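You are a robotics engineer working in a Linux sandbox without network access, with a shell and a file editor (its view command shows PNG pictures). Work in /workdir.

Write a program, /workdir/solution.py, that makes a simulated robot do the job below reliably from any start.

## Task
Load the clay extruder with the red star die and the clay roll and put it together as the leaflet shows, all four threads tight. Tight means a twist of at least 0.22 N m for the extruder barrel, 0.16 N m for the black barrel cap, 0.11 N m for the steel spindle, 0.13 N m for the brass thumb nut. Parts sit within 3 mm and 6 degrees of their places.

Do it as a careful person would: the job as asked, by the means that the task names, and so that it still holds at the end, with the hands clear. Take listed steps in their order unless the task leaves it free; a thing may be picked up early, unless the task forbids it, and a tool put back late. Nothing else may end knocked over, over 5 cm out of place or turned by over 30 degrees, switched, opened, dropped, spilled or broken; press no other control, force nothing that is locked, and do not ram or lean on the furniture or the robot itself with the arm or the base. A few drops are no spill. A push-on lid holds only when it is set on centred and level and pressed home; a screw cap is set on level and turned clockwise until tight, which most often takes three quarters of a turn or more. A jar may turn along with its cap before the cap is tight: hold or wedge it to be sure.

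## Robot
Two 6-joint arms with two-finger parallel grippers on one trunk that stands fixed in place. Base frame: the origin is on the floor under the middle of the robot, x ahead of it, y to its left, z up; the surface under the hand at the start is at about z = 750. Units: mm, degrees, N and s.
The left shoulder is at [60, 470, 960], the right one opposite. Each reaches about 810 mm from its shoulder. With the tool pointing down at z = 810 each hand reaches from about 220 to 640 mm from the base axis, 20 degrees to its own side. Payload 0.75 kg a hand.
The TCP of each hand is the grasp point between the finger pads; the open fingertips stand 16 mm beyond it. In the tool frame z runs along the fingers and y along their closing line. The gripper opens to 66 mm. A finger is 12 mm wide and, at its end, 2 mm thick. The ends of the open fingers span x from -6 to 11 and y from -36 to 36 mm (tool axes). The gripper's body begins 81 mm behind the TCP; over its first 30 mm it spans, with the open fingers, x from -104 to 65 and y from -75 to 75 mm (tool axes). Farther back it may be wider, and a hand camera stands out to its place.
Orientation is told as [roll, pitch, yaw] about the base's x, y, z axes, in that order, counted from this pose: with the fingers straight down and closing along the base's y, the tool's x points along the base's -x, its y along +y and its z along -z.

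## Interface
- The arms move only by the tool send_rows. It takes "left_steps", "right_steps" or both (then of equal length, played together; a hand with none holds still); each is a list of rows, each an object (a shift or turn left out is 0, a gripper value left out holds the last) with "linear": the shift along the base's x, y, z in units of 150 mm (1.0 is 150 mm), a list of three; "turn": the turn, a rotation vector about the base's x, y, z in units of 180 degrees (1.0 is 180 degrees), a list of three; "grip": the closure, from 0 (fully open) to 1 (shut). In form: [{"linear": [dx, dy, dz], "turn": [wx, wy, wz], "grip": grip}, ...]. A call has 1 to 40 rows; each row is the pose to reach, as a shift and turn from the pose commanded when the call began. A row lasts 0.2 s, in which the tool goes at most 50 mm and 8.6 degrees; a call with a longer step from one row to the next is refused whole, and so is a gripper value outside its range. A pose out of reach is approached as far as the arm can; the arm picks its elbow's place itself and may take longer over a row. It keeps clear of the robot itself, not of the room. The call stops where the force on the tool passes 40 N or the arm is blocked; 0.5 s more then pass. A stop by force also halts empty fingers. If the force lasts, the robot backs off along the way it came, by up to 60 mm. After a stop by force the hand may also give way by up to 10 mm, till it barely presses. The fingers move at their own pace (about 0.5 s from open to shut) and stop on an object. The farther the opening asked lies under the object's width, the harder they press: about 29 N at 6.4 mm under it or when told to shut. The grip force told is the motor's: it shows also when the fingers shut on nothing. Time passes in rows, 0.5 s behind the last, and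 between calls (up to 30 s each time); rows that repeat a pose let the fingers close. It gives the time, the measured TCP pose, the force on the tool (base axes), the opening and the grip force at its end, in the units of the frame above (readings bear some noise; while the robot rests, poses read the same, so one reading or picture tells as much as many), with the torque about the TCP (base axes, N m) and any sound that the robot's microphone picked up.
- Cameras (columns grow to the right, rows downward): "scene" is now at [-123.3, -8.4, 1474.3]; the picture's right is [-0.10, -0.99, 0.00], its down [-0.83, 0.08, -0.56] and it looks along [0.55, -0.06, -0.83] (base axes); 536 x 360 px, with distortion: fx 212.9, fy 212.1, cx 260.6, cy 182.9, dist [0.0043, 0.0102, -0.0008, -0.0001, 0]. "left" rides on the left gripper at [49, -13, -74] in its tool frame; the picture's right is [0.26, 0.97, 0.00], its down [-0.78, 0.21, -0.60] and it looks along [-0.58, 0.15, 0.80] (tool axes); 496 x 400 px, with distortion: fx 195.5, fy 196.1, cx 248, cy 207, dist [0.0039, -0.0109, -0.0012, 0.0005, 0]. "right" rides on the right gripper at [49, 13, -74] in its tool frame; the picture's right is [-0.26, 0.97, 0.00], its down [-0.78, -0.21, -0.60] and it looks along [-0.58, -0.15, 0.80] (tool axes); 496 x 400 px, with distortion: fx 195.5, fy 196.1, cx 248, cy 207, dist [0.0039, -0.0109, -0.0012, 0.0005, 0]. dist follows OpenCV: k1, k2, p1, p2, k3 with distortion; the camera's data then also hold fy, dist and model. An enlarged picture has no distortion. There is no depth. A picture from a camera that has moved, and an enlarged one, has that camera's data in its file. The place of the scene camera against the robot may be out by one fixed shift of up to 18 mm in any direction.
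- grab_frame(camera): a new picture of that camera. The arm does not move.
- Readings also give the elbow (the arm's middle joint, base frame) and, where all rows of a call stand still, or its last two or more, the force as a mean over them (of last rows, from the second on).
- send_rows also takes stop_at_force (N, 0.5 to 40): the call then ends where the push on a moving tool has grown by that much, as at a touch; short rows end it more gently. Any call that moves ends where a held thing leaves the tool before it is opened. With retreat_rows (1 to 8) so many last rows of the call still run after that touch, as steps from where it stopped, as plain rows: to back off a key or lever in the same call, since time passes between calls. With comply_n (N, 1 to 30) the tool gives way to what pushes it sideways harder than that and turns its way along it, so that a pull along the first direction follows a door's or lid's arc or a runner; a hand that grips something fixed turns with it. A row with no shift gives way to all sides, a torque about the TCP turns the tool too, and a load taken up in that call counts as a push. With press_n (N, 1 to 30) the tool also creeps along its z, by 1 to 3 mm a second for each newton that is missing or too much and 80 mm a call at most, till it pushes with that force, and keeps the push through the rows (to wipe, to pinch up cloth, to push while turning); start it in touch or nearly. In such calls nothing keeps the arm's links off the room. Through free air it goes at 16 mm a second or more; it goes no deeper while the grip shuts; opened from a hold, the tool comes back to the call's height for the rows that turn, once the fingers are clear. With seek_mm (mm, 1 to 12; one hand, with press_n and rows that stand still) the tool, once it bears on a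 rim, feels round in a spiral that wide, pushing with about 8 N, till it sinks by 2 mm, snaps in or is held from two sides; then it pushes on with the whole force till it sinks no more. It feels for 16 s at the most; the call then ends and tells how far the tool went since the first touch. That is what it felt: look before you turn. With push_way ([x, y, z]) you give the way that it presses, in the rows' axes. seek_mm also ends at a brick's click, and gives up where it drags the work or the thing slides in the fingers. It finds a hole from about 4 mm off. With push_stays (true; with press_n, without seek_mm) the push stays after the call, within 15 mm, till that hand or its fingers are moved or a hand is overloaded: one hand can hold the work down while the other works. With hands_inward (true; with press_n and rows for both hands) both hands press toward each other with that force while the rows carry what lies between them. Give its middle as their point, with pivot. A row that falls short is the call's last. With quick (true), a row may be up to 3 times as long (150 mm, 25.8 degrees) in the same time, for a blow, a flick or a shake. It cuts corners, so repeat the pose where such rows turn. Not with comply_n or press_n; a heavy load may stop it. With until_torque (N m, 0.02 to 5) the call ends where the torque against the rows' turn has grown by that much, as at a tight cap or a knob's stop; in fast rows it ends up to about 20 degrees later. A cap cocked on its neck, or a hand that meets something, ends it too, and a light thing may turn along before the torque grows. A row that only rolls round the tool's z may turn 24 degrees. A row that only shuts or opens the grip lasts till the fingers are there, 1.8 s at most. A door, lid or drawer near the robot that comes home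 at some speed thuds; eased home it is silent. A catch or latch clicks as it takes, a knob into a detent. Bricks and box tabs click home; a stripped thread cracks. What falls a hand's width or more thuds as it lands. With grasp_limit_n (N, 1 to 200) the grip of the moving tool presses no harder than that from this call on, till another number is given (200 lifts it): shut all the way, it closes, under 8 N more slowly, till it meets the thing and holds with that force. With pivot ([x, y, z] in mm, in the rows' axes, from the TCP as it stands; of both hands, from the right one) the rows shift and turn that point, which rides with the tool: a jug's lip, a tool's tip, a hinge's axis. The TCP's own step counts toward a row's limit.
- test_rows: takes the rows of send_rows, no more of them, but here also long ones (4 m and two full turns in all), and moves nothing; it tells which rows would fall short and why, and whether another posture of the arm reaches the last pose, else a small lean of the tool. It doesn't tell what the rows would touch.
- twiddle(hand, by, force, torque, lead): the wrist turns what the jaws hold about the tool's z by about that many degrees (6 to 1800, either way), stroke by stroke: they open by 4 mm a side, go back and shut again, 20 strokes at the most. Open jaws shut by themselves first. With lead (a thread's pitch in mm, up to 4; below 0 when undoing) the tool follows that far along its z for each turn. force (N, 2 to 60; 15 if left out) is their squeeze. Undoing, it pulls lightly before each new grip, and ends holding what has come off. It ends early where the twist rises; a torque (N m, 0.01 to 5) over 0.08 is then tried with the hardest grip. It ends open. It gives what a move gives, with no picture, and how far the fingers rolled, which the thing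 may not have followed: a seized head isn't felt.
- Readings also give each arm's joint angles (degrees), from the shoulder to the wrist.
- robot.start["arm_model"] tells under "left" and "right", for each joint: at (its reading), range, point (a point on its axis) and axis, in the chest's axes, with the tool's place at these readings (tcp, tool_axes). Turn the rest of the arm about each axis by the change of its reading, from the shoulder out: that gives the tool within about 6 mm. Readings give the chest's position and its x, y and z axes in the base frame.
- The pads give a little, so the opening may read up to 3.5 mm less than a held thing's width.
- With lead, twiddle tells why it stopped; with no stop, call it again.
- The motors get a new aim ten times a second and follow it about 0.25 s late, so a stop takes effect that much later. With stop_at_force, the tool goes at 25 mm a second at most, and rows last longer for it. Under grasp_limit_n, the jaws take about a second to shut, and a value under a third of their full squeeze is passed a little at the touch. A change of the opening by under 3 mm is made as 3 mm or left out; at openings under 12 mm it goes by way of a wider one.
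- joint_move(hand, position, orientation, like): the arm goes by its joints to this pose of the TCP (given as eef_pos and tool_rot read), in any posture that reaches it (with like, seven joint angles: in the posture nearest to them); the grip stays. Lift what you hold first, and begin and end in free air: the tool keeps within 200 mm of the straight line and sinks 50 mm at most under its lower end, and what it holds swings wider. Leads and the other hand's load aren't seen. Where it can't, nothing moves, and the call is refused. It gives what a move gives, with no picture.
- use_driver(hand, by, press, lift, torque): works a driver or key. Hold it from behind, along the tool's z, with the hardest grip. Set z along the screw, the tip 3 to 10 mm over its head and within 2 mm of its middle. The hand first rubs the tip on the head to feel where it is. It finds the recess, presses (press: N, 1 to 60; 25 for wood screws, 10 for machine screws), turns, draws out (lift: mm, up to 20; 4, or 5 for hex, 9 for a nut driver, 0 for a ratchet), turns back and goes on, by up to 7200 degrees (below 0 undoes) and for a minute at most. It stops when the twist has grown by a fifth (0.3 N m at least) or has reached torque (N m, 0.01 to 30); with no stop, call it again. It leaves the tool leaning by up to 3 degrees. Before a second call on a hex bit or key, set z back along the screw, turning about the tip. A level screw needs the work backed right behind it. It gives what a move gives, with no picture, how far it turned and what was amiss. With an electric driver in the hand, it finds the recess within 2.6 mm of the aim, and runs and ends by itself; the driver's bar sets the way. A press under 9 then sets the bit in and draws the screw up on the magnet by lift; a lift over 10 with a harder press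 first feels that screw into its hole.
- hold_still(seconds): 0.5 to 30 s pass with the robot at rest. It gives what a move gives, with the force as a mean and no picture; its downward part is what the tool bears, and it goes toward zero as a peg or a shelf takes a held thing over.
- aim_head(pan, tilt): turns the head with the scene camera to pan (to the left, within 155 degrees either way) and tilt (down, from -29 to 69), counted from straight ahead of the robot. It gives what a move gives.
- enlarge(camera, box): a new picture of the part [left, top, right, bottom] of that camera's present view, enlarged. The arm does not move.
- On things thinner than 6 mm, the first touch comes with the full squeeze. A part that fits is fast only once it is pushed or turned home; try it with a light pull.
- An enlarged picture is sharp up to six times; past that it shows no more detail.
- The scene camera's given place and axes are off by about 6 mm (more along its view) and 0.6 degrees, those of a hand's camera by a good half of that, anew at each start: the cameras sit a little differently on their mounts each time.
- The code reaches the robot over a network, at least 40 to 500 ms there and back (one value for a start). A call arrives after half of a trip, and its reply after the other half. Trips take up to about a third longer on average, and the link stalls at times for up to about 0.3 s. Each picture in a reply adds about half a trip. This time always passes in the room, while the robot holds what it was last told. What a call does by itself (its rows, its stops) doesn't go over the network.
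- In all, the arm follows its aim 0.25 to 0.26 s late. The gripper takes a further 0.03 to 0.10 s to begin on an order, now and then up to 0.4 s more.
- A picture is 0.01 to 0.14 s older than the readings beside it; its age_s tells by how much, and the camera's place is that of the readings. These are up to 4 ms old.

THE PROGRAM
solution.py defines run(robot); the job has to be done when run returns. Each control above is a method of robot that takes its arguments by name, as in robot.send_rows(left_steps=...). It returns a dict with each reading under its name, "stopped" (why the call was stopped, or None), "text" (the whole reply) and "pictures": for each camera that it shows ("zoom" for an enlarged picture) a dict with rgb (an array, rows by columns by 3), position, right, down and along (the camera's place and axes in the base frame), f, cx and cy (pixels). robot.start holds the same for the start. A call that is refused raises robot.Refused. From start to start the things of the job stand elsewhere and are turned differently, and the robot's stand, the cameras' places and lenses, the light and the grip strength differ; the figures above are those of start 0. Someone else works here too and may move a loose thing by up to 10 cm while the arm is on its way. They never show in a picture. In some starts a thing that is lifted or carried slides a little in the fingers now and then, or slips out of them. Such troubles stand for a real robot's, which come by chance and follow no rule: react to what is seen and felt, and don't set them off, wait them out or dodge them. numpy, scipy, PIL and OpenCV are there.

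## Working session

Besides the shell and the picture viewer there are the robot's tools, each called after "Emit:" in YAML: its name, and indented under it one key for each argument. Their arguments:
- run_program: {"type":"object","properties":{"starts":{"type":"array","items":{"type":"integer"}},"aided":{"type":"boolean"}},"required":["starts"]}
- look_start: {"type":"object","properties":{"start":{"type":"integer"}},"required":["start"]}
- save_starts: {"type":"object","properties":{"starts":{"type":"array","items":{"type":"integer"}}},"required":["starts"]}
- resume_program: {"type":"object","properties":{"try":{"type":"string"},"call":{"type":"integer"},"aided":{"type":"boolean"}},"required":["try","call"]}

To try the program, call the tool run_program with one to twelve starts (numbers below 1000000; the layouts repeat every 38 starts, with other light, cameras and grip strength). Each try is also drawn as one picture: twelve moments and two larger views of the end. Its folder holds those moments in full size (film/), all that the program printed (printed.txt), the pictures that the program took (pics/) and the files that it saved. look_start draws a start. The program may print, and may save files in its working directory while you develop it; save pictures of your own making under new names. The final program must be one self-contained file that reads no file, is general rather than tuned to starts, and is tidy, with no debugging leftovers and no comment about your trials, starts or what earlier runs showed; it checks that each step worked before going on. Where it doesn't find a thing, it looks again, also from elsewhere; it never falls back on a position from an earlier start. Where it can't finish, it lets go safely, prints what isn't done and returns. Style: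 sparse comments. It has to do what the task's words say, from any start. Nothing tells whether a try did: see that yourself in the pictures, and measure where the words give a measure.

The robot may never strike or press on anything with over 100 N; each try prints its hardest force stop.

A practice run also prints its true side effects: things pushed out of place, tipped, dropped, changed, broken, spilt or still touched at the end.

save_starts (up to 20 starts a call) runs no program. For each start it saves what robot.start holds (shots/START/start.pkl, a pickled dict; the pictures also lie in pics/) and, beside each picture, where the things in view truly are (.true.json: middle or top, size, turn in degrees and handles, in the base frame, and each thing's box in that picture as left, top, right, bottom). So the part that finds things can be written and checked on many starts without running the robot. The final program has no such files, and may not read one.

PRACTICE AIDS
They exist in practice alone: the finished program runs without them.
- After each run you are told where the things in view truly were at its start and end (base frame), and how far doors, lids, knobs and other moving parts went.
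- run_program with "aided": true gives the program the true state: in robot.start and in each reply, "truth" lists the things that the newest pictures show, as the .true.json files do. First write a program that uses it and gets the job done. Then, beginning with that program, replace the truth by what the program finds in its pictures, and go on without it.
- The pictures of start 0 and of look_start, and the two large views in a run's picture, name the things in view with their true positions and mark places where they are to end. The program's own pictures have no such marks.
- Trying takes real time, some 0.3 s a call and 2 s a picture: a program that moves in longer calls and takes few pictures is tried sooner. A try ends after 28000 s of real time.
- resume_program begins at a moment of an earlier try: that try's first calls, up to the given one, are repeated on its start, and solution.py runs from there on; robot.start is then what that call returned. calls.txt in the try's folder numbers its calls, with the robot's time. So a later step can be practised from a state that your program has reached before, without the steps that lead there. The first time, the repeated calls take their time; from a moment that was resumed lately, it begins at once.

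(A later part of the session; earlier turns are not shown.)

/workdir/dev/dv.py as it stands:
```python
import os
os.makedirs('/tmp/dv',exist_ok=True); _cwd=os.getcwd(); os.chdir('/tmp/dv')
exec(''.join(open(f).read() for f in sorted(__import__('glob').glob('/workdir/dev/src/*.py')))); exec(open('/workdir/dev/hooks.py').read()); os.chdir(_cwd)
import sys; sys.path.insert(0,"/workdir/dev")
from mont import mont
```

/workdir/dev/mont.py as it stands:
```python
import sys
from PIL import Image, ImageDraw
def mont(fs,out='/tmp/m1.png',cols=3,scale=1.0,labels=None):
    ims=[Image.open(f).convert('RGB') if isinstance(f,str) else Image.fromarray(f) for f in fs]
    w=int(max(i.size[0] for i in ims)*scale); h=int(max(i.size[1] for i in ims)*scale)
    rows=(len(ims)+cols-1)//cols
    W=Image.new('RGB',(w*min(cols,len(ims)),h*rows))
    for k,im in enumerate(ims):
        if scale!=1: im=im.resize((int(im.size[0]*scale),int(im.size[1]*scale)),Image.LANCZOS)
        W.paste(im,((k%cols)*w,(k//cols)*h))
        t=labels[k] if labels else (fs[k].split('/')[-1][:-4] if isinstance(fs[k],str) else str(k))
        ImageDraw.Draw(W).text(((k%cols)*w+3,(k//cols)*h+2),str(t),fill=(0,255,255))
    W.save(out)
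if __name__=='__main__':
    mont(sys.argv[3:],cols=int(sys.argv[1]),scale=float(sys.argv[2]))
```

View /workdir/runs/055_start27/film.png

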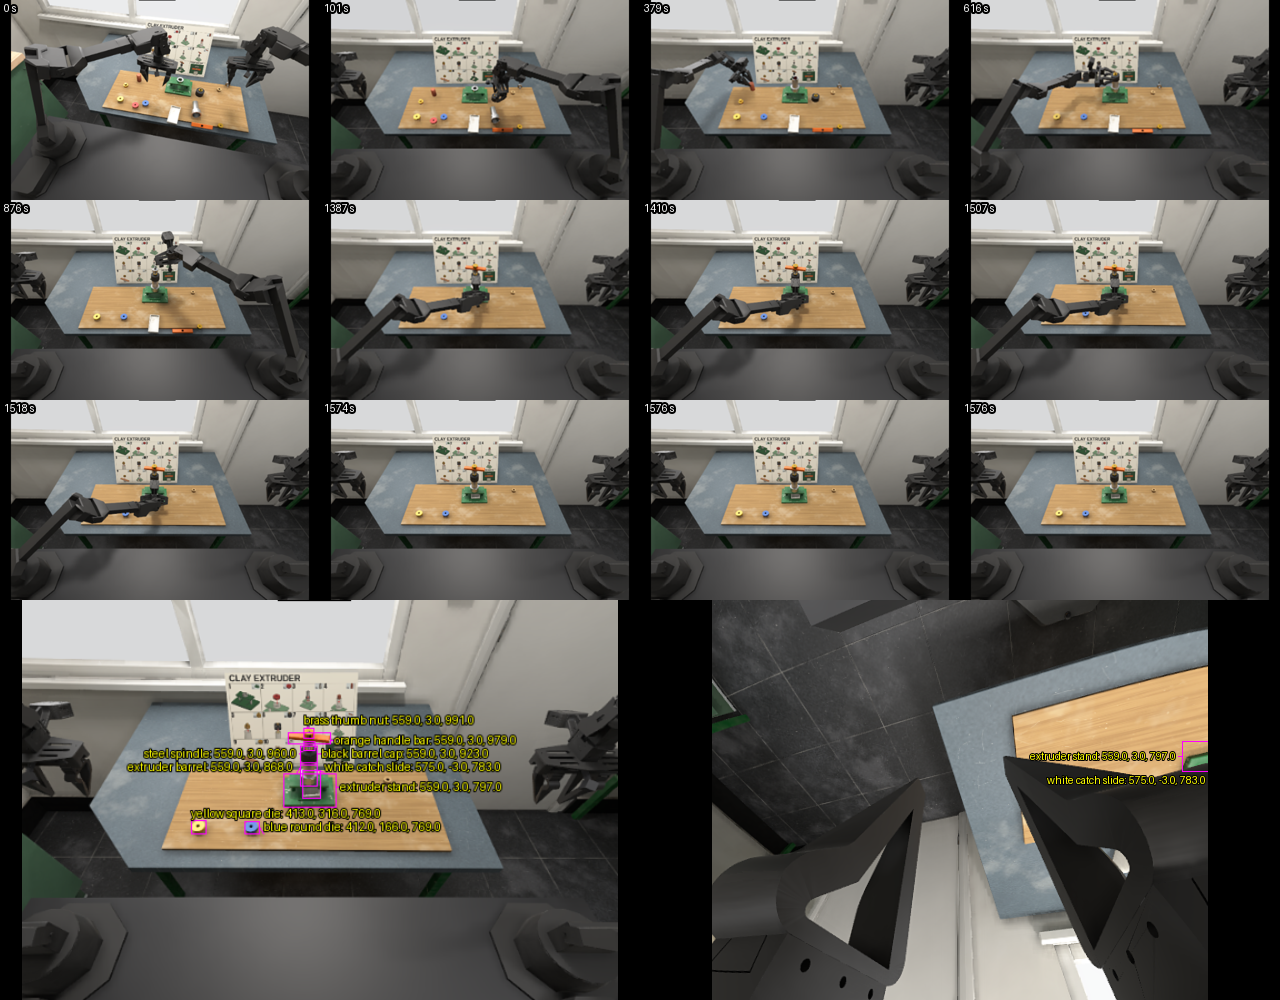

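```bash
cd /workdir/runs; awk '/SAVED nut/{f=1} f' 055_start61/log.txt | grep -v settle | cut -c1-200 | head -120; grep -h "inspect catch" 05[0125]_start*/log.txt -H | cut -c1-140
```

```text
740|1132 SAVED nut
741|1132 look v85 stand 0.9 [-0.  0.  0.] [-0.1  0.1  0.3]
741|1132 absent catch slide 0.0061875
survey sta0.90 die1.23 die1.19 sli0.98
749|1132 plan catch slide 42.93 36.59 right -52 [-53.46   0.    21.74] None
753|1144 look v87 stand 0.79 [-0.  -0.1 -0. ] [ 0.6 -0.6  0.3]
753|1144 stop 0.78470707
760|1153 look v88 catch slide 0.94 [-0.1 -0.3  0.3] [ 1.4 -1.2 -0.1]
770|1164 shut 53.2 24.6
771|1166 lift 3.5
774|1168 look v89 catch slide 0.92 [-0.1 -0.4  0.4] [ 1.2  1.6 -0. ]
774|1168 placing 12.38 [ 69.25  37.62 101.26 -73.04  50.62 125.91]
788|1182 look v90 catch slide 0.88 [ 0.2 10.8  0.4] [ -3.    1.3 -12.2]
791|1185 look v91 catch slide 0.96 [-0.6  2.6  0.1] [ 0.   0.  -2.5]
791|1185 slip? 23.3 5.53
791|1185 short 0.0
801|1199 over [-1.6   1.34 13.77] [ 0.44 -0.48  0.59]
802|1201 down 0 [ 1.51 -1.87  7.25] [-0.14 -0.31 -0.11] [-5.3 -8.5  4. ]
803|1202 down 0 [1.44 0.04 2.07] [ 0.1  -0.36  0.1 ] [-4.8 -5.8  4.6]
804|1203 down 0 [1.83 0.04 0.23] [-0.19 -0.21 -0.1 ] [-7.  -9.8  8.5]
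808|1208 slide 4 1.06 [ -1.68 -21.02  12.31] [-5.3 -8.3  5.9] T(22,-2) z12-28 yaw88 tilt0
810|1211 slide 8 3.81 [ -1.08 -18.26  12.19] [-3.1 -5.7  4.3] T(19,-1) z12-28 yaw88 tilt0
812|1213 slide 12 8.23 [  0.28 -13.89  12.43] [ 4.9  6.8 -6.3] T(15,1) z12-28 yaw88 tilt0
814|1216 slide 16 8.71 [ -0.86 -13.41  13.51] [10.9 10.3 -4.5] T(15,-1) z13-29 yaw88 tilt0
816|1218 slide 20 8.75 [ -1.89 -13.49  13.95] [13.9 11.4 -9. ] T(14,-2) z13-30 yaw88 tilt0
818|1220 rest [-1.1  -1.42  0.43] 0.39 T(15,-1) z12-29 yaw88 tilt0
survey sta0.90 die1.23 die1.19
833|1229 look v93 stand 0.89 [0. 0. 0.] [-0.4  0.1  0.2]
834|1229 inspect catch slide 0.96578604 [-2.5  0.   0. ] -0.0 T(15,-1) z12-28 yaw88 tilt0
834|1229 TROUBLE the catch slide is not seated inspect Trouble
survey sta0.90 die1.23 die1.17 sta0.90 die1.23 die1.19
850|1229 plan catch slide 41.81 37.59 right -52 [-53.46   0.    21.74] None
855|1245 look v96 stand 0.9 [0.1 0.2 0.1] [-0.1 -0.5 -0.7]
859|1249 look v97 catch slide 0.91 [ 0.1  0.1 -0.4] [ 1.4 -1.  -0.9]
866|1257 shut 52.8 24.9
867|1260 lift 0.91
870|1263 look v98 catch slide 0.79 [ 0.2 -0.5  0.8] [-2.4  0.8  0.7]
872|1264 look v99 catch slide 0.92 wide [-2.7  0.9  0.6]
872|1264 placing 21.18 [ 68.6   37.51 101.58 -73.7   49.65 126.47]
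886|1282 look v100 catch slide 0.55 [ -1.2 -10.   -0.8] [ 1.7 -2.1  4.2]
888|1283 look v101 catch slide 0.69 wide [ 2.2 -2.1 11. ]
891|1287 look v102 catch slide 0.41 [ 0.1 -1.4  0.5] [ 0.3  0.  -0.5]
893|1288 look v103 catch slide 0.71 wide [-1.8 -3.5 18.6]
893|1288 slip? 32.29 32.29
893|1288 short 0.0
908|1309 over [-20.43  21.01  12.13] [0.39 0.06 2.99]
909|1310 down 0 [-20.09  21.52  10.16] [0.72 0.13 2.29] [-24.3 -13.4  13.5]
910|1311 down 0 [-20.49  21.74   8.48] [0.55 0.14 2.19] [-22.9 -14.   13.2]
911|1312 down 0 [-20.29  21.85   8.48] [0.63 0.13 2.14] [-20.6  -9.2  13.3]
912|1316 down 1 [-19.7   25.62   9.33] [ 1.04 -0.1   2.19] [-1.7 15.1 -0.8]
913|1321 down 2 [-19.59  26.14   8.92] [ 0.8  -0.07  2.74] [-3.4 14.9 -1. ]
914|1326 down 3 [-19.08  29.05   8.9 ] [ 1.22 -0.2   2.59] [-2.8 14.8 -1.5]
915|1331 down 4 [-19.34  23.67   8.72] [ 1.03 -0.2   2.18] [-0.7 15.6 -2.8]
916|1336 down 5 [-18.7   27.19   8.8 ] [ 0.97 -0.18  2.94] [-2.3 15.5 -0.5]
917|1340 down 6 [-18.42  28.37   8.79] [ 0.88 -0.17  2.7 ] [-0.3 15.9 -1.8]
918|1345 down 7 [-18.45  22.88   9.21] [ 1.21 -0.32  2.48] [-1.3 15.7 -2.2]
919|1350 down 8 [-17.71  28.58   8.89] [ 1.13 -0.19  2.55] [-2.5 15.6 -0.5]
920|1355 down 9 [-17.93  24.85   8.81] [ 1.05 -0.2   2.49] [ 0.4 15.3 -2.3]
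921|1360 down 10 [-17.55  23.74   8.71] [ 0.88 -0.18  2.59] [-0.2 16.6 -2.4]
922|1365 down 11 [-16.89  27.6    8.32] [ 1.06 -0.08  2.6 ] [-2.8 13.3 -3. ]
923|1370 down 12 [-17.42  18.91   8.53] [ 0.78 -0.19  1.93] [ 0.9 14.9 -1.9]
924|1374 down 13 [-16.14  25.76   8.5 ] [ 0.97 -0.18  2.64] [-1.8 15.1 -1. ]
928|1380 slide 4 12.59 [ 23.   -10.2   21.68] [-8.5 -1.4  7.4] T(-40,25) z11-121 yaw88 tilt74
930|1383 slide 8 14.13 [16.66 -8.62 21.83] [-8.7 -4.3  5.9] T(-42,18) z11-122 yaw89 tilt74
932|1385 slide 12 14.64 [11.84 -8.07 21.58] [ 5.3 13.5 -0.2] T(-43,14) z11-121 yaw88 tilt73
934|1388 slide 16 14.99 [ 8.68 -7.66 21.71] [ 7.  12.9  0.3] T(-43,11) z11-122 yaw87 tilt73
936|1390 slide 20 15.48 [ 5.41 -7.38 22.07] [5.3 9.2 0.6] T(-44,8) z11-122 yaw87 tilt74
938|1393 slide 24 16.72 [ 2.49 -6.09 22.01] [ 8.2 11.3  0.1] T(-45,5) z11-122 yaw87 tilt74
940|1395 slide 28 18.41 [-0.27 -4.28 21.75] [ 6.4  8.2 -0.4] T(-47,3) z11-122 yaw86 tilt73
942|1398 slide 32 19.93 [-1.29 -2.88 21.75] [ 9.1 10.7  0.1] T(-48,2) z11-122 yaw86 tilt74
944|1400 slide 36 26.82 [-4.33  4.35 17.51] [ 6.8  7.8 -0.3] T(-56,0) z6-117 yaw86 tilt73
946|1402 rest [-19.8   -1.77   0.03] 0.35 T(-55,3) z2-113 yaw86 tilt73
948|1405 TROUBLE the catch slide cannot be put in place as it is held put_in/bring/placing Trouble
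950|1410 lift 7.35
954|1414 look v104 catch slide 0.3 [ 1.1 -0.2  0.8] [ 0.1  0.4 -0.4]
956|1416 look v105 catch slide 0.53 wide [-1.3 -3.5 -9.6]
survey sta0.81[4] die1.23 die1.18 sli0.84 sta0.90[4] die1.23 die1.18 sli1.07
988|1438 plan catch slide 46.96 38.46 left 0 [-0.  0. 20.] [303. -29. 780.]
992|1452 look v108 catch slide 1.0 [ 0.1 -0.2 -2.1] [ 1.5 -0.4 -0.6]
998|1458 shut 53.2 24.7
999|1460 lift 1.36
1002|1463 look v109 catch slide 1.0 [-0.4 -0.3 -0. ] [-0.1  0.   0.5]
1005|1466 look v110 catch slide 1.0 [-0.   0.3  0.1] [ 0.2 -0.2  0.1]
survey sta0.88[4] die1.23 sli1.19 die1.18
1019|1476 plan catch slide 40.93 38.46 right -52 [-53.46   0.    21.74] None
1023|1484 look v112 stand 0.81 [-0.   0.1  0. ] [ 0.2 -0.7  0.4]
1023|1484 stop 0.79743385
1028|1490 look v113 catch slide 0.91 [-0.1 -0.3 -0.4] [ 1.5  0.7 -0.5]
1037|1501 shut 53.2 25.2
1038|1503 lift 1.34
1041|1505 look v114 catch slide 0.78 [ 0.3  0.3 -1.2] [1.4 0.9 0.4]
1043|1506 look v115 catch slide 0.77 wide [1.4 0.5 0.5]
1043|1506 placing 13.41 [ 68.22  40.4   95.47 -69.55  53.04 122.41]
1052|1515 look v116 catch slide 0.65 [ 0.4 -3.3 -0.6] [-1.1 -1.4  6. ]
1054|1516 look v117 catch slide 0.89 wide [ -5.4   1.2 -16.8]
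1057|1520 look v118 catch slide 0.6 [-0.8 -0.1  0.4] [ 0.9  0.4 -0.3]
1059|1521 look v119 catch slide 0.82 wide [ -6.1   1.4 -11.6]
1059|1521 slip? 33.64 27.65
1059|1521 short 0.0
1070|1536 over [-1.72  1.91 13.32] [0.36 0.02 0.09]
1071|1538 down 0 [ 2.02 -1.33  9.42] [-0.29 -0.38  0.12] [-5.2 -7.2  6. ]
1072|1539 down 0 [ 2.21 -1.26  5.13] [-0.53 -0.34  0.07] [-4.4 -8.5  5.2]
1073|1540 down 0 [2.06 0.16 0.93] [-0.35 -0.49  0.32] [-5.8 -9.7  6.2]
1077|1545 slide 4 0.81 [ -0.05 -21.49  14.92] [-4.7 -8.8  6.8] T(24,-3) z12-29 yaw86 tilt1
1079|1548 slide 8 4.64 [  0.03 -17.69  15.28] [-4.3 -7.5  5.4] T(20,-2) z12-29 yaw86 tilt1
1081|1550 slide 12 7.99 [ -0.16 -14.29  15.29] [ 7.6 10.1 -7.7] T(17,-2) z12-29 yaw86 tilt1
1083|1553 slide 16 9.66 [ -0.12 -12.69  15.73] [10.5 11.2 -9.4] T(15,-2) z12-30 yaw86 tilt1
1085|1556 slide 20 10.4 [ -0.55 -11.97  15.9 ] [16.2 16.2 -7.4] T(15,-1) z12-30 yaw86 tilt2
1087|1557 rest [-2.98 -0.56  3.78] 0.92 T(15,-1) z12-30 yaw86 tilt2
survey sta0.87 die1.23 die1.18
1102|1566 look v121 stand 0.89 [ 0.  0. -0.] [-0.1  0.   0.2]
1103|1566 inspect catch slide 0.9190293 [0. 0. 0.] -0.0 T(15,-1) z12-28 yaw86 tilt0
1103|1566 SAVED slide
1112|1566 END unseen T(0,0) z62-155 yaw-132 tilt0 T(0,1) z84-140 yaw44 tilt0 T(0,0) z140-164 yaw-173 tilt0 T(0,0) z143-183 yaw37 tilt0 T(0,0) z165-236 yaw155 tilt0 T(0,0) z213-225 yaw-111 tilt0 T(0,0)
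050_start124/log.txt:885|1450 inspect catch slide 0.90717626 [-48.79   3.89   0.  ] 1.5 T(-78,5) z0-36 yaw93 tilt10
050_start130/log.txt:949|1502 inspect catch slide 0.98869133 [-1. -0. -0.] -1.5 T(-15,0) z12-28 yaw88 tilt0
050_start48/log.txt:922|1498 inspect catch slide 0.99600303 [-0.  1.  0.] 0.0 T(-15,1) z12-28 yaw90 tilt0
050_start49/log.txt:878|1412 inspect catch slide 0.9645545 [-0.5   0.01 -0.  ] 1.5 T(-3,15) z12-28 yaw11 tilt0
050_start77/log.txt:913|1710 inspect catch slide 0.9957539 [-1.  0. -0.] -3.0 T(-15,1) z12-28 yaw87 tilt0
050_start78/log.txt:929|1297 inspect catch slide 0.9946754 [0. 0. 0.] -1.5 T(-14,1) z12-28 yaw-89 tilt0
050_start79/log.txt:1000|1378 inspect catch slide 0.99592257 [ 0.  0. -0.] -0.0 T(-15,-1) z12-28 yaw90 tilt0
050_start80/log.txt:840|1316 inspect catch slide 0.9896184 [-1.  0.  0.] -3.0 T(-15,1) z12-28 yaw-95 tilt0
050_start84/log.txt:927|1492 inspect catch slide 0.9933731 [-0.5   0.01  0.  ] 1.5 T(-14,-1) z12-28 yaw90 tilt0
050_start86/log.txt:825|1182 inspect catch slide 0.99785346 [-0.  0.  0.] -1.5 T(-15,1) z12-28 yaw89 tilt0
050_start88/log.txt:864|1496 inspect catch slide 0.9920251 [-0.5   0.01 -0.  ] 1.5 T(-15,-4) z12-28 yaw-73 tilt0
050_start90/log.txt:883|1488 inspect catch slide 0.99881065 [-0.  0.  0.] 0.0 T(-15,1) z12-28 yaw-90 tilt0
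051_start114/log.txt:905|1491 inspect catch slide 0.9917045 [-1.  0.  0.] -0.0 T(-14,1) z12-28 yaw90 tilt0
051_start117/log.txt:816|1260 inspect catch slide 0.99329555 [-0.97 -2.   -0.  ] 0.0 T(-15,-1) z12-28 yaw90 tilt0
051_start122/log.txt:1011|1442 inspect catch slide 0.9884283 [-0.  0.  0.] 1.5 T(-14,-2) z12-28 yaw90 tilt0
051_start126/log.txt:877|1393 inspect catch slide 0.9977919 [0.03 2.   0.  ] 0.0 T(-15,-2) z12-28 yaw-74 tilt0
051_start132/log.txt:860|1275 inspect catch slide 0.99685526 [-0.5  -0.01  0.  ] 1.5 T(-15,-1) z12-28 yaw-89 tilt0
051_start45/log.txt:827|1275 inspect catch slide 0.9301772 [0.5  0.01 0.  ] -1.5 T(14,-2) z12-28 yaw-104 tilt0
051_start48/log.txt:873|1418 inspect catch slide 0.99953675 [0. 1. 0.] -0.0 T(-15,1) z12-28 yaw90 tilt0
051_start78/log.txt:859|1191 inspect catch slide 0.9997817 [0. 0. 0.] 0.0 T(-15,1) z12-28 yaw-89 tilt0
051_start79/log.txt:814|1172 inspect catch slide 0.9933874 [ 2. -0. -0.] 1.5 T(-15,-1) z12-28 yaw90 tilt0
051_start83/log.txt:871|1452 inspect catch slide 0.93767923 [1.5 1.  0. ] -0.0 T(14,-4) z12-28 yaw-104 tilt0
051_start89/log.txt:1026|1374 inspect catch slide 0.99350744 [-0.97  1.    0.  ] -0.0 T(-14,-3) z12-28 yaw105 tilt0
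052_start115/log.txt:846|1486 inspect catch slide 0.9983479 [0. 0. 0.] -0.0 T(-15,-1) z12-28 yaw90 tilt0
052_start116/log.txt:831|1397 inspect catch slide 0.9754133 [ 0.  0. -0.] -1.5 T(-14,1) z12-28 yaw-90 tilt0
052_start118/log.txt:966|1355 inspect catch slide 0.9908113 [-0. -1.  0.] 0.0 T(-15,0) z12-28 yaw-93 tilt0
052_start119/log.txt:859|1277 inspect catch slide 0.98969465 [-1.  0. -0.] 0.0 T(-15,0) z12-28 yaw-89 tilt0
052_start120/log.txt:867|1339 inspect catch slide 0.9834349 [ 0.03  1.   -0.  ] -0.0 T(-15,1) z12-28 yaw-91 tilt0
052_start123/log.txt:890|1369 inspect catch slide 0.99426866 [ 0. -0.  0.] 1.5 T(-15,-1) z12-28 yaw90 tilt0
052_start125/log.txt:864|1271 inspect catch slide 0.97014093 [-0.5   0.01  0.  ] 1.5 T(-3,14) z12-28 yaw11 tilt0
052_start128/log.txt:843|1321 inspect catch slide 0.99308604 [ 0.  0. -0.] 0.0 T(-14,1) z12-28 yaw-90 tilt0
052_start129/log.txt:850|1731 inspect catch slide 0.9880952 [ 2.  0. -0.] 0.0 T(-15,0) z12-28 yaw85 tilt0
052_start131/log.txt:885|1314 inspect catch slide 0.9925327 [0. 0. 0.] 1.5 T(-14,-2) z12-28 yaw89 tilt0
052_start133/log.txt:861|1355 inspect catch slide 0.98585844 [ 0.53  1.   -0.  ] 0.0 T(-14,2) z12-28 yaw90 tilt0
055_start22/log.txt:976|1521 inspect catch slide 0.94454443 [-0.87 -2.05  0.  ] 3.0 T(-3,-15) z12-28 yaw-19 tilt0
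055_start25/log.txt:894|1429 inspect catch slide 0.98970824 [-1.5  -0.03 -0.  ] -3.0 T(-16,2) z12-28 yaw-96 tilt0
055_start27/log.txt:921|1423 inspect catch slide 0.9908788 [6. 1. 0.] 0.0 T(14,0) z12-28 yaw90 tilt0
055_start27/log.txt:1015|1528 inspect catch slide 0.9720108 [-6.61  1.05  0.  ] 6.0 T(16,-6) z12-34 yaw91 tilt6
055_start59/log.txt:890|1414 inspect catch slide 0.9850823 [-1. -0.  0.] -1.5 T(2,15) z12-28 yaw180 tilt0
055_start60/log.txt:945|1504 inspect catch slide 0.965328 [-0.92 -2.02  0.  ] 1.5 T(-4,-15) z12-28 yaw-20 tilt0
055_start61/log.txt:834|1229 inspect catch slide 0.96578604 [-2.5  0.   0. ] -0.0 T(15,-1) z12-28 yaw88 tilt0
055_start61/log.txt:1103|1566 inspect catch slide 0.9190293 [0. 0. 0.] -0.0 T(15,-1) z12-28 yaw86 tilt0
055_start62/log.txt:904|1514 inspect catch slide 0.99287516 [-0.5   0.99  0.  ] 1.5 T(-15,1) z12-28 yaw89 tilt0
055_start63/log.txt:853|1354 inspect catch slide 0.99213177 [0. 0. 0.] 1.5 T(-14,-2) z12-28 yaw-89 tilt0
055_start64/log.txt:894|1381 inspect catch slide 0.99397343 [-1. -0. -0.] 0.0 T(-15,0) z12-28 yaw88 tilt0
055_start66/log.txt:914|1600 inspect catch slide 0.9811333 [0.5  0.01 0.  ] 1.5 T(-15,0) z12-28 yaw-89 tilt0
055_start67/log.txt:799|1329 inspect catch slide 0.9833332 [-0.  0.  0.] 1.5 T(-14,-1) z12-28 yaw90 tilt0
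055_start96/log.txt:852|1410 inspect catch slide 0.98778623 [ 0. -0.  0.] -1.5 T(-14,2) z12-28 yaw-90 tilt0
```

```bash
cd /workdir/dev; ls ../runs/055_start27/v09[7-9]* ../runs/055_start27/v10[0-8]*; cat lk.py; python3 mont.py 2 1.2 ../runs/055_start27/v098_stand.jpg ../runs/055_start27/v108_stand.jpg ../runs/055_start27/v102_slide.jpg ../runs/055_start27/v105_slide.jpg
```

```text
../runs/055_start27/v097_survey.jpg
../runs/055_start27/v098.pkl
../runs/055_start27/v098_stand.jpg
../runs/055_start27/v099_survey.jpg
../runs/055_start27/v100_survey.jpg
../runs/055_start27/v101.pkl
../runs/055_start27/v101_stand.jpg
../runs/055_start27/v102.pkl
../runs/055_start27/v102_slide.jpg
../runs/055_start27/v103.pkl
../runs/055_start27/v103_slide.jpg
../runs/055_start27/v104.pkl
../runs/055_start27/v104_slide.jpg
../runs/055_start27/v105.pkl
../runs/055_start27/v105_slide.jpg
../runs/055_start27/v106.pkl
../runs/055_start27/v106_slide.jpg
../runs/055_start27/v107_survey.jpg
../runs/055_start27/v108.pkl
../runs/055_start27/v108_stand.jpg
exec(open('/workdir/dev/dv.py').read()); exec(open('/workdir/dev/dev.py').read())
import glob,collections,re
note=lambda *a:None
def dumps(pat='035_*',kind=None):
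    for f in sorted(glob.glob(f'/workdir/runs/{pat}/v*.pkl')):
        if kind is None or glob.glob(f[:-4]+'_'+kind+'.jpg'): yield f
def short(f): p=f.split('/'); return p[-2].replace('_start','s')[3:]+'v'+p[-1][1:4]
def path(n,run='035'): s,v=n[1:].split('v'); return f'/workdir/runs/{run}_start{s}/v{int(v):03d}.pkl'
class D:
    def __init__(s,f):
        s.f=f; s.name=short(f); s.view,s.screens,s.kind,s.by,s.across,s.axes,s.finds,s.places=load(f); s.look=Look(s.view,s.screens,s.across,s.axes)
        s.support,s.T=max([f[4:] for f in s.finds],key=first) if s.finds else (0,None)
def show(items,cols=5,scale=0.6,out='/tmp/m1.png'):
    """items: (view,[(shape,T)],screens,label)"""
    ims=[]
    for v,it,sc,label in items:
        im=overlay(v,it,screens=sc)[...,::-1].copy()
        im=cv2.resize(im,(int(496*scale),int(496*scale*items[0][0].size[1]/items[0][0].size[0])),interpolation=cv2.INTER_AREA)
        cv2.putText(im,label,(3,13),0,0.42,(0,0,0),3); cv2.putText(im,label,(3,13),0,0.42,(255,255,255),1); ims.append(im)
    while len(ims)%cols: ims.append(0*ims[0])
    cv2.imwrite(out,np.vstack([np.hstack(ims[i:i+cols]) for i in range(0,len(ims),cols)]))
```

View /tmp/m1.png

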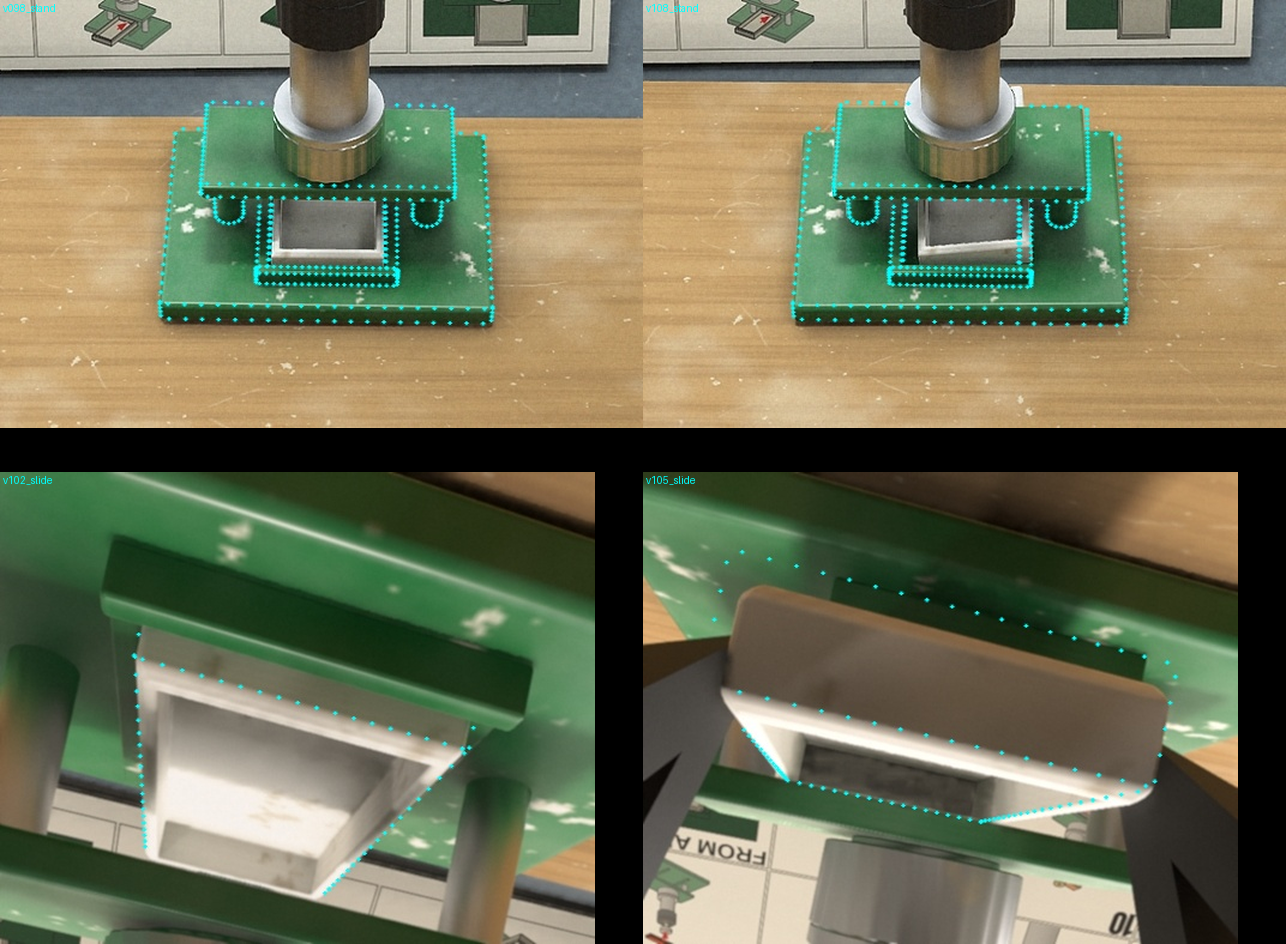

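```bash
cd /workdir/dev; r=../runs/055_start61; python3 mont.py 4 0.75 $r/v089_slide.jpg $r/v090_slide.jpg $r/v091_slide.jpg $r/v093_stand.jpg $r/v099_slide.jpg $r/v100_slide.jpg $r/v101_slide.jpg $r/v103_slide.jpg $r/v115_slide.jpg $r/v117_slide.jpg $r/v119_slide.jpg $r/v121_stand.jpg; sed -n '866,894p' $r/calls.txt | cut -c1-170
```

```text
866 1272.3 s joint_move
867 1273.6 s joint_move
868 1274.8 s joint_move
869 1276.7 s joint_move
870 1278.4 s joint_move
871 1279.6 s joint_move
872 1280.7 s hold_still
873 1281.8 s hold_still
874 1281.8 s enlarge
875 1283.1 s hold_still
876 1283.2 s enlarge
877 1285.5 s send_rows
878 1286.6 s hold_still
879 1286.7 s enlarge
880 1288.0 s hold_still
881 1288.1 s enlarge
882 1291.0 s send_rows
883 1291.9 s send_rows
884 1293.0 s send_rows
885 1294.0 s send_rows
886 1294.9 s send_rows
887 1296.0 s send_rows
888 1298.5 s send_rows
889 1299.5 s send_rows
890 1300.5 s send_rows
891 1302.7 s send_rows
892 1303.9 s send_rows
893 1305.1 s send_rows
894 1306.3 s send_rows
```

View /tmp/m1.png

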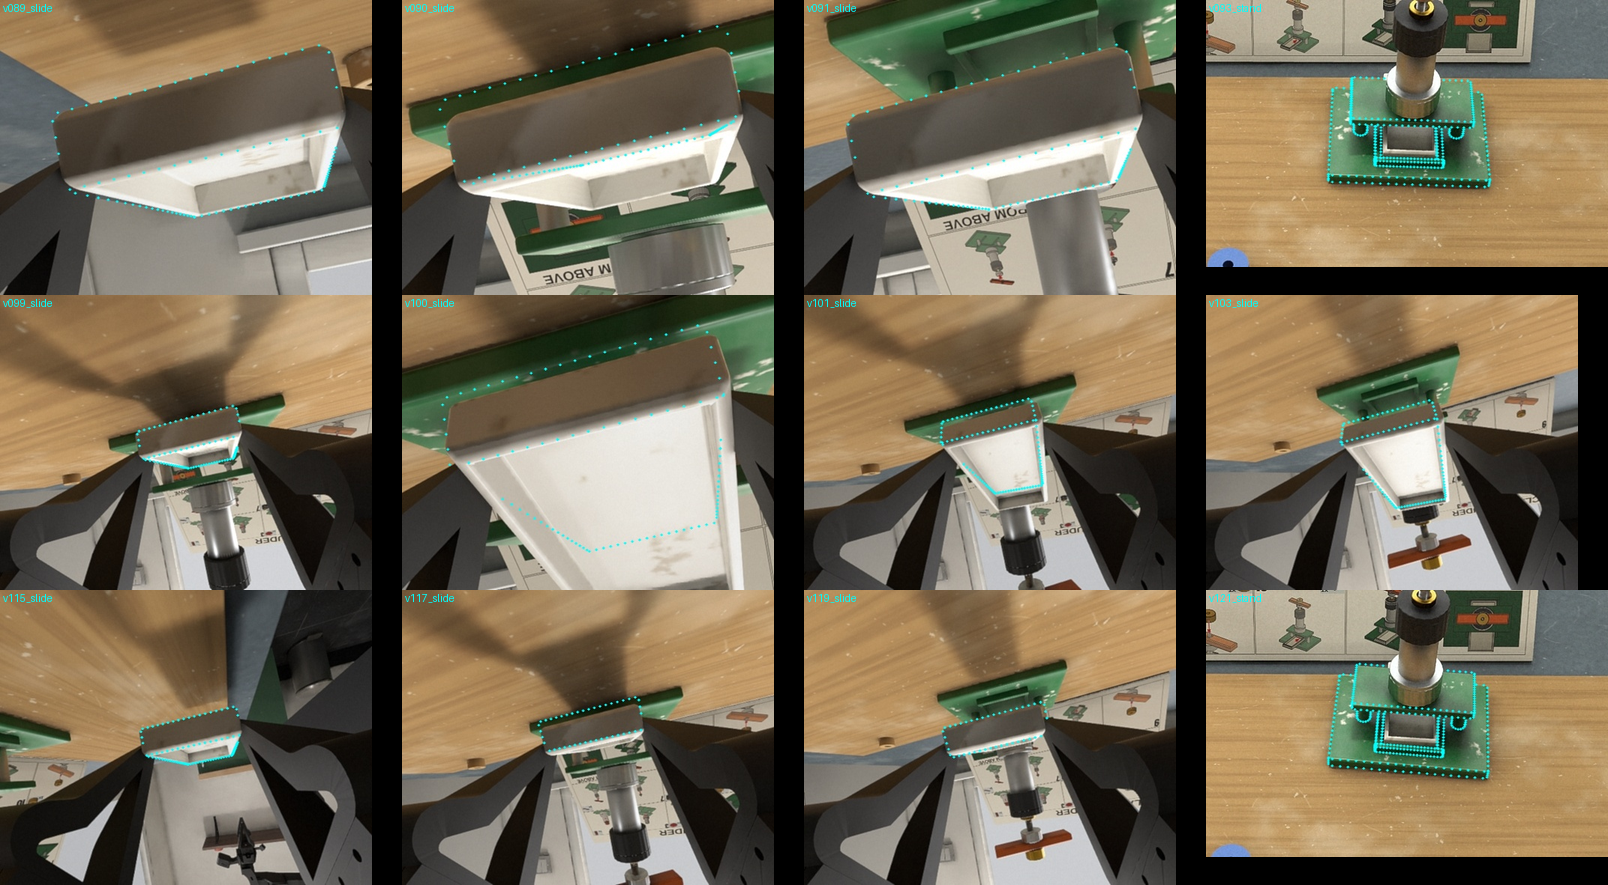

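```bash
cd /workdir/runs; awk '/SAVED bar/{c++} c==1' 055_start60/log.txt | grep -v "settle" | cut -c1-170 | awk '/plan thumb/{f=1} f' | awk 'NR<14 || /TROUBLE|strokes|look|#|inspect|SAVED|plan/ || (NR%4==0)' | head -80; echo; grep -v settle 055_start60/log.txt | grep -B12 -A3 "not between" | cut -c1-170;  grep -B12 -A6 "TROUBLE.*40 N" 055_start60/log.txt | cut -c1-190
```

```text
710|1224 stroke 0.0 25.4 0.23 0.04 [-0.78 -2.7  -1.93] T(0,0) z225-238 yaw10 tilt0
712|1226 stroke -10.0 25.4 0.21 0.02 [-1.29 -2.33 -1.94] T(0,0) z225-238 yaw1 tilt0
714|1228 stroke -20.0 25.4 0.16 -0.03 [-1.86 -1.44 -1.63] T(0,1) z225-238 yaw-10 tilt0
716|1230 stroke -30.0 25.4 0.11 -0.08 [-2.21 -0.97 -1.41] T(0,1) z225-238 yaw-19 tilt0
718|1232 stroke -40.0 25.4 0.22 0.03 [-2.47 -0.02 -1.08] T(0,0) z225-238 yaw-28 tilt0
720|1234 stroke -50.0 25.4 0.28 0.09 [-2.52  0.88 -0.87] T(0,0) z225-238 yaw-36 tilt0
722|1235 stroke -60.0 25.4 0.43 0.24 [-3.23  1.72 -0.66] T(0,1) z225-238 yaw-40 tilt0
724|1240 stroke -70.0 25.4 0.31 0.12 [-0.05 -0.9  -1.85] T(0,0) z225-238 yaw-40 tilt0
726|1242 stroke -80.0 25.4 0.34 0.15 [-0.71 -0.99 -1.76] T(0,1) z225-238 yaw-40 tilt0
728|1244 stroke -90.0 25.4 0.36 0.17 [-1.78 -1.74 -1.52] T(0,1) z225-238 yaw-41 tilt0
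730|1246 stroke -100.0 25.0 0.26 0.07 [-3.22 -0.46 -0.5 ] T(1,1) z225-238 yaw-43 tilt0
732|1248 stroke -110.0 24.0 0.17 -0.02 [-5.11  1.05 -0.01] T(1,2) z225-238 yaw-43 tilt1
733|1250 TROUBLE the thumb nut is not between the fingers screw Trouble
   # 734 send_rows stopped: stopped in row 2 (right hand): the held thing left the tool; the commanded pose is now the measured one
734|1252 TROUBLE the right arm: stopped in row 2 (right hand): the held thing left the tool; the commanded pose is now the measured one let_go/relax/follow/check Trouble
survey sta0.68 die1.25 die1.21 sli0.95
831|1367 short 0.0
835|1374    settle [ 1.83 -0.02 -0.04] [ 0.    0.    0.    0.54 -0.29 -0.05] [-0.02  0.01 -0.08  0.05 -0.27  0.18] [-0.01  0.01 -0.03  0.09 -0.   -0.05]
835|1374 over [-0.05 -0.42  7.55] [-0.24 -0.42 -0.22]
836|1375 down 0 [-0.02  0.04  1.72] [-0.07  0.13 -0.23] [-8.7 -4.6  6.2]
837|1376 down 0 [0.84 0.76 0.85] [ 0.32 -0.33 -0.11] [-2.5 -1.7  6. ]
841|1382 slide 4 4.22 [  0.38 -22.75  12.05] [-7.9 -4.5  5.2] T(-8,-25) z12-28 yaw-19 tilt0
843|1385 slide 8 8.28 [  0.48 -18.67  12.17] [-5.8 -3.9  6.9] T(-7,-21) z12-29 yaw-20 tilt0
845|1388 slide 12 10.63 [  0.43 -16.34  12.01] [-10.   -7.7   4.1] T(-6,-19) z12-28 yaw-20 tilt0
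847|1391 slide 16 15.34 [  0.34 -11.63  12.18] [-10.1  -7.7   4.5] T(-4,-15) z12-28 yaw-20 tilt0
849|1394 slide 20 15.9 [  0.7  -11.13  12.04] [-16.1 -15.3  10.2] T(-4,-14) z12-28 yaw-20 tilt0
851|1396 slide 24 16.61 [  1.47 -10.49  11.43] [-22.3 -21.7  13.4] T(-3,-14) z12-28 yaw-19 tilt0
   # 852 send_rows stopped: stopped in row 8 (right hand): the force on the tool passed its limit at 40 N (the readings are from after the stop); the commanded pose is now the measured one
852|1399 TROUBLE the right arm: stopped in row 8 (right hand): the force on the tool passed its limit at 40 N (the readings are from after the stop); the commanded pose is now the measured o
854|1403 lift 3.51
858|1408 look v91 catch slide 0.83 [-0.3  0.7 -0. ] [ 1.2  0.4 -0.1]
survey sta0.71 die1.25[4] die1.21 sli1.21 sta0.69 die1.25[4] die1.21 sli1.16
883|1424 plan catch slide 10.29 8.07 right -46 [-52.66   0.    22.43] None
886|1436 look v94 stand 0.85 [ 0.  0. -0.] [0.  2.3 0. ]
886|1436 stop 0.91059804
```

```bash
cd /workdir/runs; grep -v settle 055_start25/log.txt | awk '/plan spindle/{f=1} /SAVED spindle/{f=0} f' | cut -c1-170 | head -100; grep -v settle 055_start66/log.txt | grep -B8 -A3 "TROUBLE.*screw" | cut -c1-170
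```

```text
459|653 plan spindle 5.61 3.97 right -90 [-8.   0.  45.5] None
463|670 look v51 spindle 0.75 [ 0.1 -0.7  0.4] [ 1.9  0.4 -2.2]
463|670 look v51 spindle 0.74 wide [ 1.9  0.4 -1.9]
469|681 shut 28.6 33.0
470|683 lift 4.63
473|685 look v52 spindle 0.79 [ 0.1 -0.6  0.1] [-0.4  1.1  1.1]
475|687 look v53 spindle 0.77 wide [-0.2  1.7  1.7]
479|692 look v54 barrel cap 0.86 [-0.1  0.   0. ] [ 1.7 -0.5 -0.1]
479|692 placing 2.12 [ 42.96  41.2   82.81  -7.48 -33.86   6.29]
484|698 look v55 spindle 0.86 [-1.4  1.5  0. ] [-0.7 -0.6 -0.5]
484|698 short 0.0
486|700 over [-0.3  -0.15 11.1 ] [-0.18  0.44  0.02]
487|702 down 0 [-0.55  0.36  3.7 ] [-0.37  0.27  0.05] [1.2 0.9 3.4]
488|703 down 0 [-0.13  0.71  0.47] [ 0.19 -0.15  0.1 ] [-0.5 -0.8  5. ]
491|705 look v56 spindle 0.9 [-1.1  1.5  0. ] [-0.1  0.1  0.1]
492|705 rest [-0.66  0.86  0.67] 1.66 T(0,0) z171-242 yaw-120 tilt0
496|713 strokes left -90 5.59 90 [ 58.26  53.27  60.65  77.82 -64.55 -63.31] [ 26.84  51.8   63.62 -75.78 -62.68  61.11]
503|726 look v57 spindle 0.62 [ 0. -0. -0.] [-3.4 -0.5 -0.2]
508|738 stroke 1297.57 28.6 0.19 0.0 [1.38 1.83 1.27] 
509|745 stroke 1207.57 28.6 0.11 0.0 [ 2.29  4.06 -0.16] 
510|752 stroke 1117.57 28.6 0.08 0.0 [2.43 4.56 1.68] 
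511|760 stroke 1027.57 28.6 0.06 -0.05 [2.74 4.87 1.58] 
512|767 stroke 937.57 28.6 0.11 0.02 [ 2.92  4.49 -0.74] 
513|774 stroke 847.57 28.6 0.07 -0.04 [3.36 5.42 0.1 ] 
514|782 stroke 757.57 28.6 0.07 -0.02 [ 3.91  5.76 -0.67] 
515|789 stroke 667.57 27.5 0.09 0.01 [10.45 12.93 -0.2 ] 
516|796 TROUBLE the spindle is not between the fingers screw Trouble
survey sta0.83 die1.25 die1.19 sli1.17 bar1.02 nut0.84
530|805 look v59 spindle 0.84 [ 0. -0. -0.] [-2.2 -0.1 -2.2]
530|805 fallen? spindle 0.24 0.6
530|805 strokes right -90 5.86 90 [ 28.93  60.73  45.46 -80.8  -61.12  71.45] [ 58.58  60.76  45.41  80.82 -61.15 -71.48]
535|823 look v60 spindle 0.68 [0. 0. 0.] [-0.5 -1.4 -0.2]
541|835 stroke 577.57 28.6 0.21 0.12 [-0.03  1.38  3.24] 
542|841 stroke 567.57 28.6 0.22 0.14 [-0.74  0.15 -0.51] 
543|842 stroke 557.57 28.6 0.18 0.1 [-0.9   0.57 -0.15] 
544|848 stroke 467.57 28.6 0.21 0.12 [-0.78  1.62  1.71] 
545|854 stroke 457.57 28.6 0.19 0.11 [-0.32  0.22 -1.26] 
546|859 stroke 367.57 28.6 0.31 0.22 [-0.27  1.25  0.78] 
547|866 stroke 357.57 28.6 0.31 0.22 [-0.19 -0.94 -0.98] 
548|867 stroke 347.57 28.6 0.21 0.12 [-0.91 -0.45 -0.75] 
549|868 stroke 337.57 28.6 0.19 0.11 [-0.49  0.01 -0.56] 
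550|874 stroke 247.57 28.8 0.26 0.18 [-0.75  1.43  0.8 ] 
551|880 stroke 237.57 28.8 0.18 0.1 [-0.18 -0.85 -0.72] 
552|886 stroke 147.57 29.0 0.24 0.16 [-1.15  1.14  1.74] 
553|892 stroke 137.57 29.0 0.19 0.11 [ 0.58 -1.12 -0.39] 
554|897 stroke 47.57 28.6 0.24 0.16 [0.04 0.7  1.37] 
555|903 stroke 37.57 28.6 0.16 0.08 [ 1.46 -2.14 -1.79] 
556|904 stroke 27.57 28.6 0.17 0.09 [ 0.87 -1.56 -1.69] 
558|906 stroke 17.57 28.6 0.18 0.1 [ 0.86 -1.16 -1.22] T(0,0) z165-237 yaw4 tilt0
560|908 stroke 7.57 28.6 0.09 0.01 [ 0.18 -0.99 -0.97] T(0,0) z165-237 yaw-7 tilt0
562|910 stroke -2.43 28.6 0.01 -0.08 [ 0.32 -0.62 -0.76] T(0,0) z165-237 yaw-17 tilt0
564|911 stroke -12.43 28.6 0.19 0.11 [ 0.13 -0.11 -0.63] T(0,0) z165-237 yaw-27 tilt0
566|913 stroke -22.43 28.6 0.19 0.11 [ 0.11 -0.06 -0.5 ] T(0,0) z165-236 yaw-37 tilt0
568|915 stroke -32.43 28.6 0.13 0.05 [ 0.06  0.43 -0.54] T(0,0) z165-236 yaw-47 tilt0
576|926 look v61 spindle 0.81 [-0. -0.  0.] [ 3.5  0.1 -0.2]
579|928 square 0.91 -43.84 -50.18 T(0,0) z165-236 yaw-47 tilt0
survey sta0.88 die1.25 die1.19 sli1.15 bar0.97 nut0.83
589|931 look v64 spindle 0.81 [-0.  -0.1  0. ] [-0.1  0.  -0.8]
590|931 inspect spindle 0.81 [-0.02 -0.04 -0.78] 43.84 T(0,0) z165-236 yaw-47 tilt0
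565|999 stroke 17.78 28.9 0.25 0.05 [ 0.54 -1.48 -0.82] T(0,0) z165-236 yaw-126 tilt0
567|1001 stroke 7.78 28.9 0.24 0.04 [ 0.09 -0.9  -0.58] T(0,0) z165-236 yaw-136 tilt0
569|1004 stroke -2.22 28.9 0.27 0.07 [-0.34 -0.45 -0.39] T(0,0) z165-236 yaw-146 tilt0
571|1006 stroke -12.22 28.9 0.4 0.2 [-0.87 -0.   -0.23] T(0,1) z165-236 yaw-153 tilt0
573|1008 stroke -22.22 28.9 0.18 -0.03 [-1.74  0.2   0.06] T(1,0) z165-237 yaw-153 tilt1
575|1010 stroke -32.22 28.1 0.04 -0.16 [-2.    0.54  0.45] T(3,0) z165-238 yaw-153 tilt1
577|1012 stroke -42.22 27.0 0.21 0.01 [-4.27  1.69  0.36] T(4,0) z165-238 yaw-153 tilt1
   # 578 send_rows stopped: stopped in row 4 (right hand): the held thing left the tool; the commanded pose is now the measured one
578|1014 TROUBLE the right arm: stopped in row 4 (right hand): the held thing left the tool; the commanded pose is now the measured one screw/follow/check Trouble
survey sta0.66 nut1.25 bar1.21 sli1.17 die0.46[91] die0.39
592|1024 look v61 spindle 0.65 [ 0.1 -0.   0. ] [-2.8  1.5 -2.6]
592|1024 fallen? spindle 0.39 0.6
```

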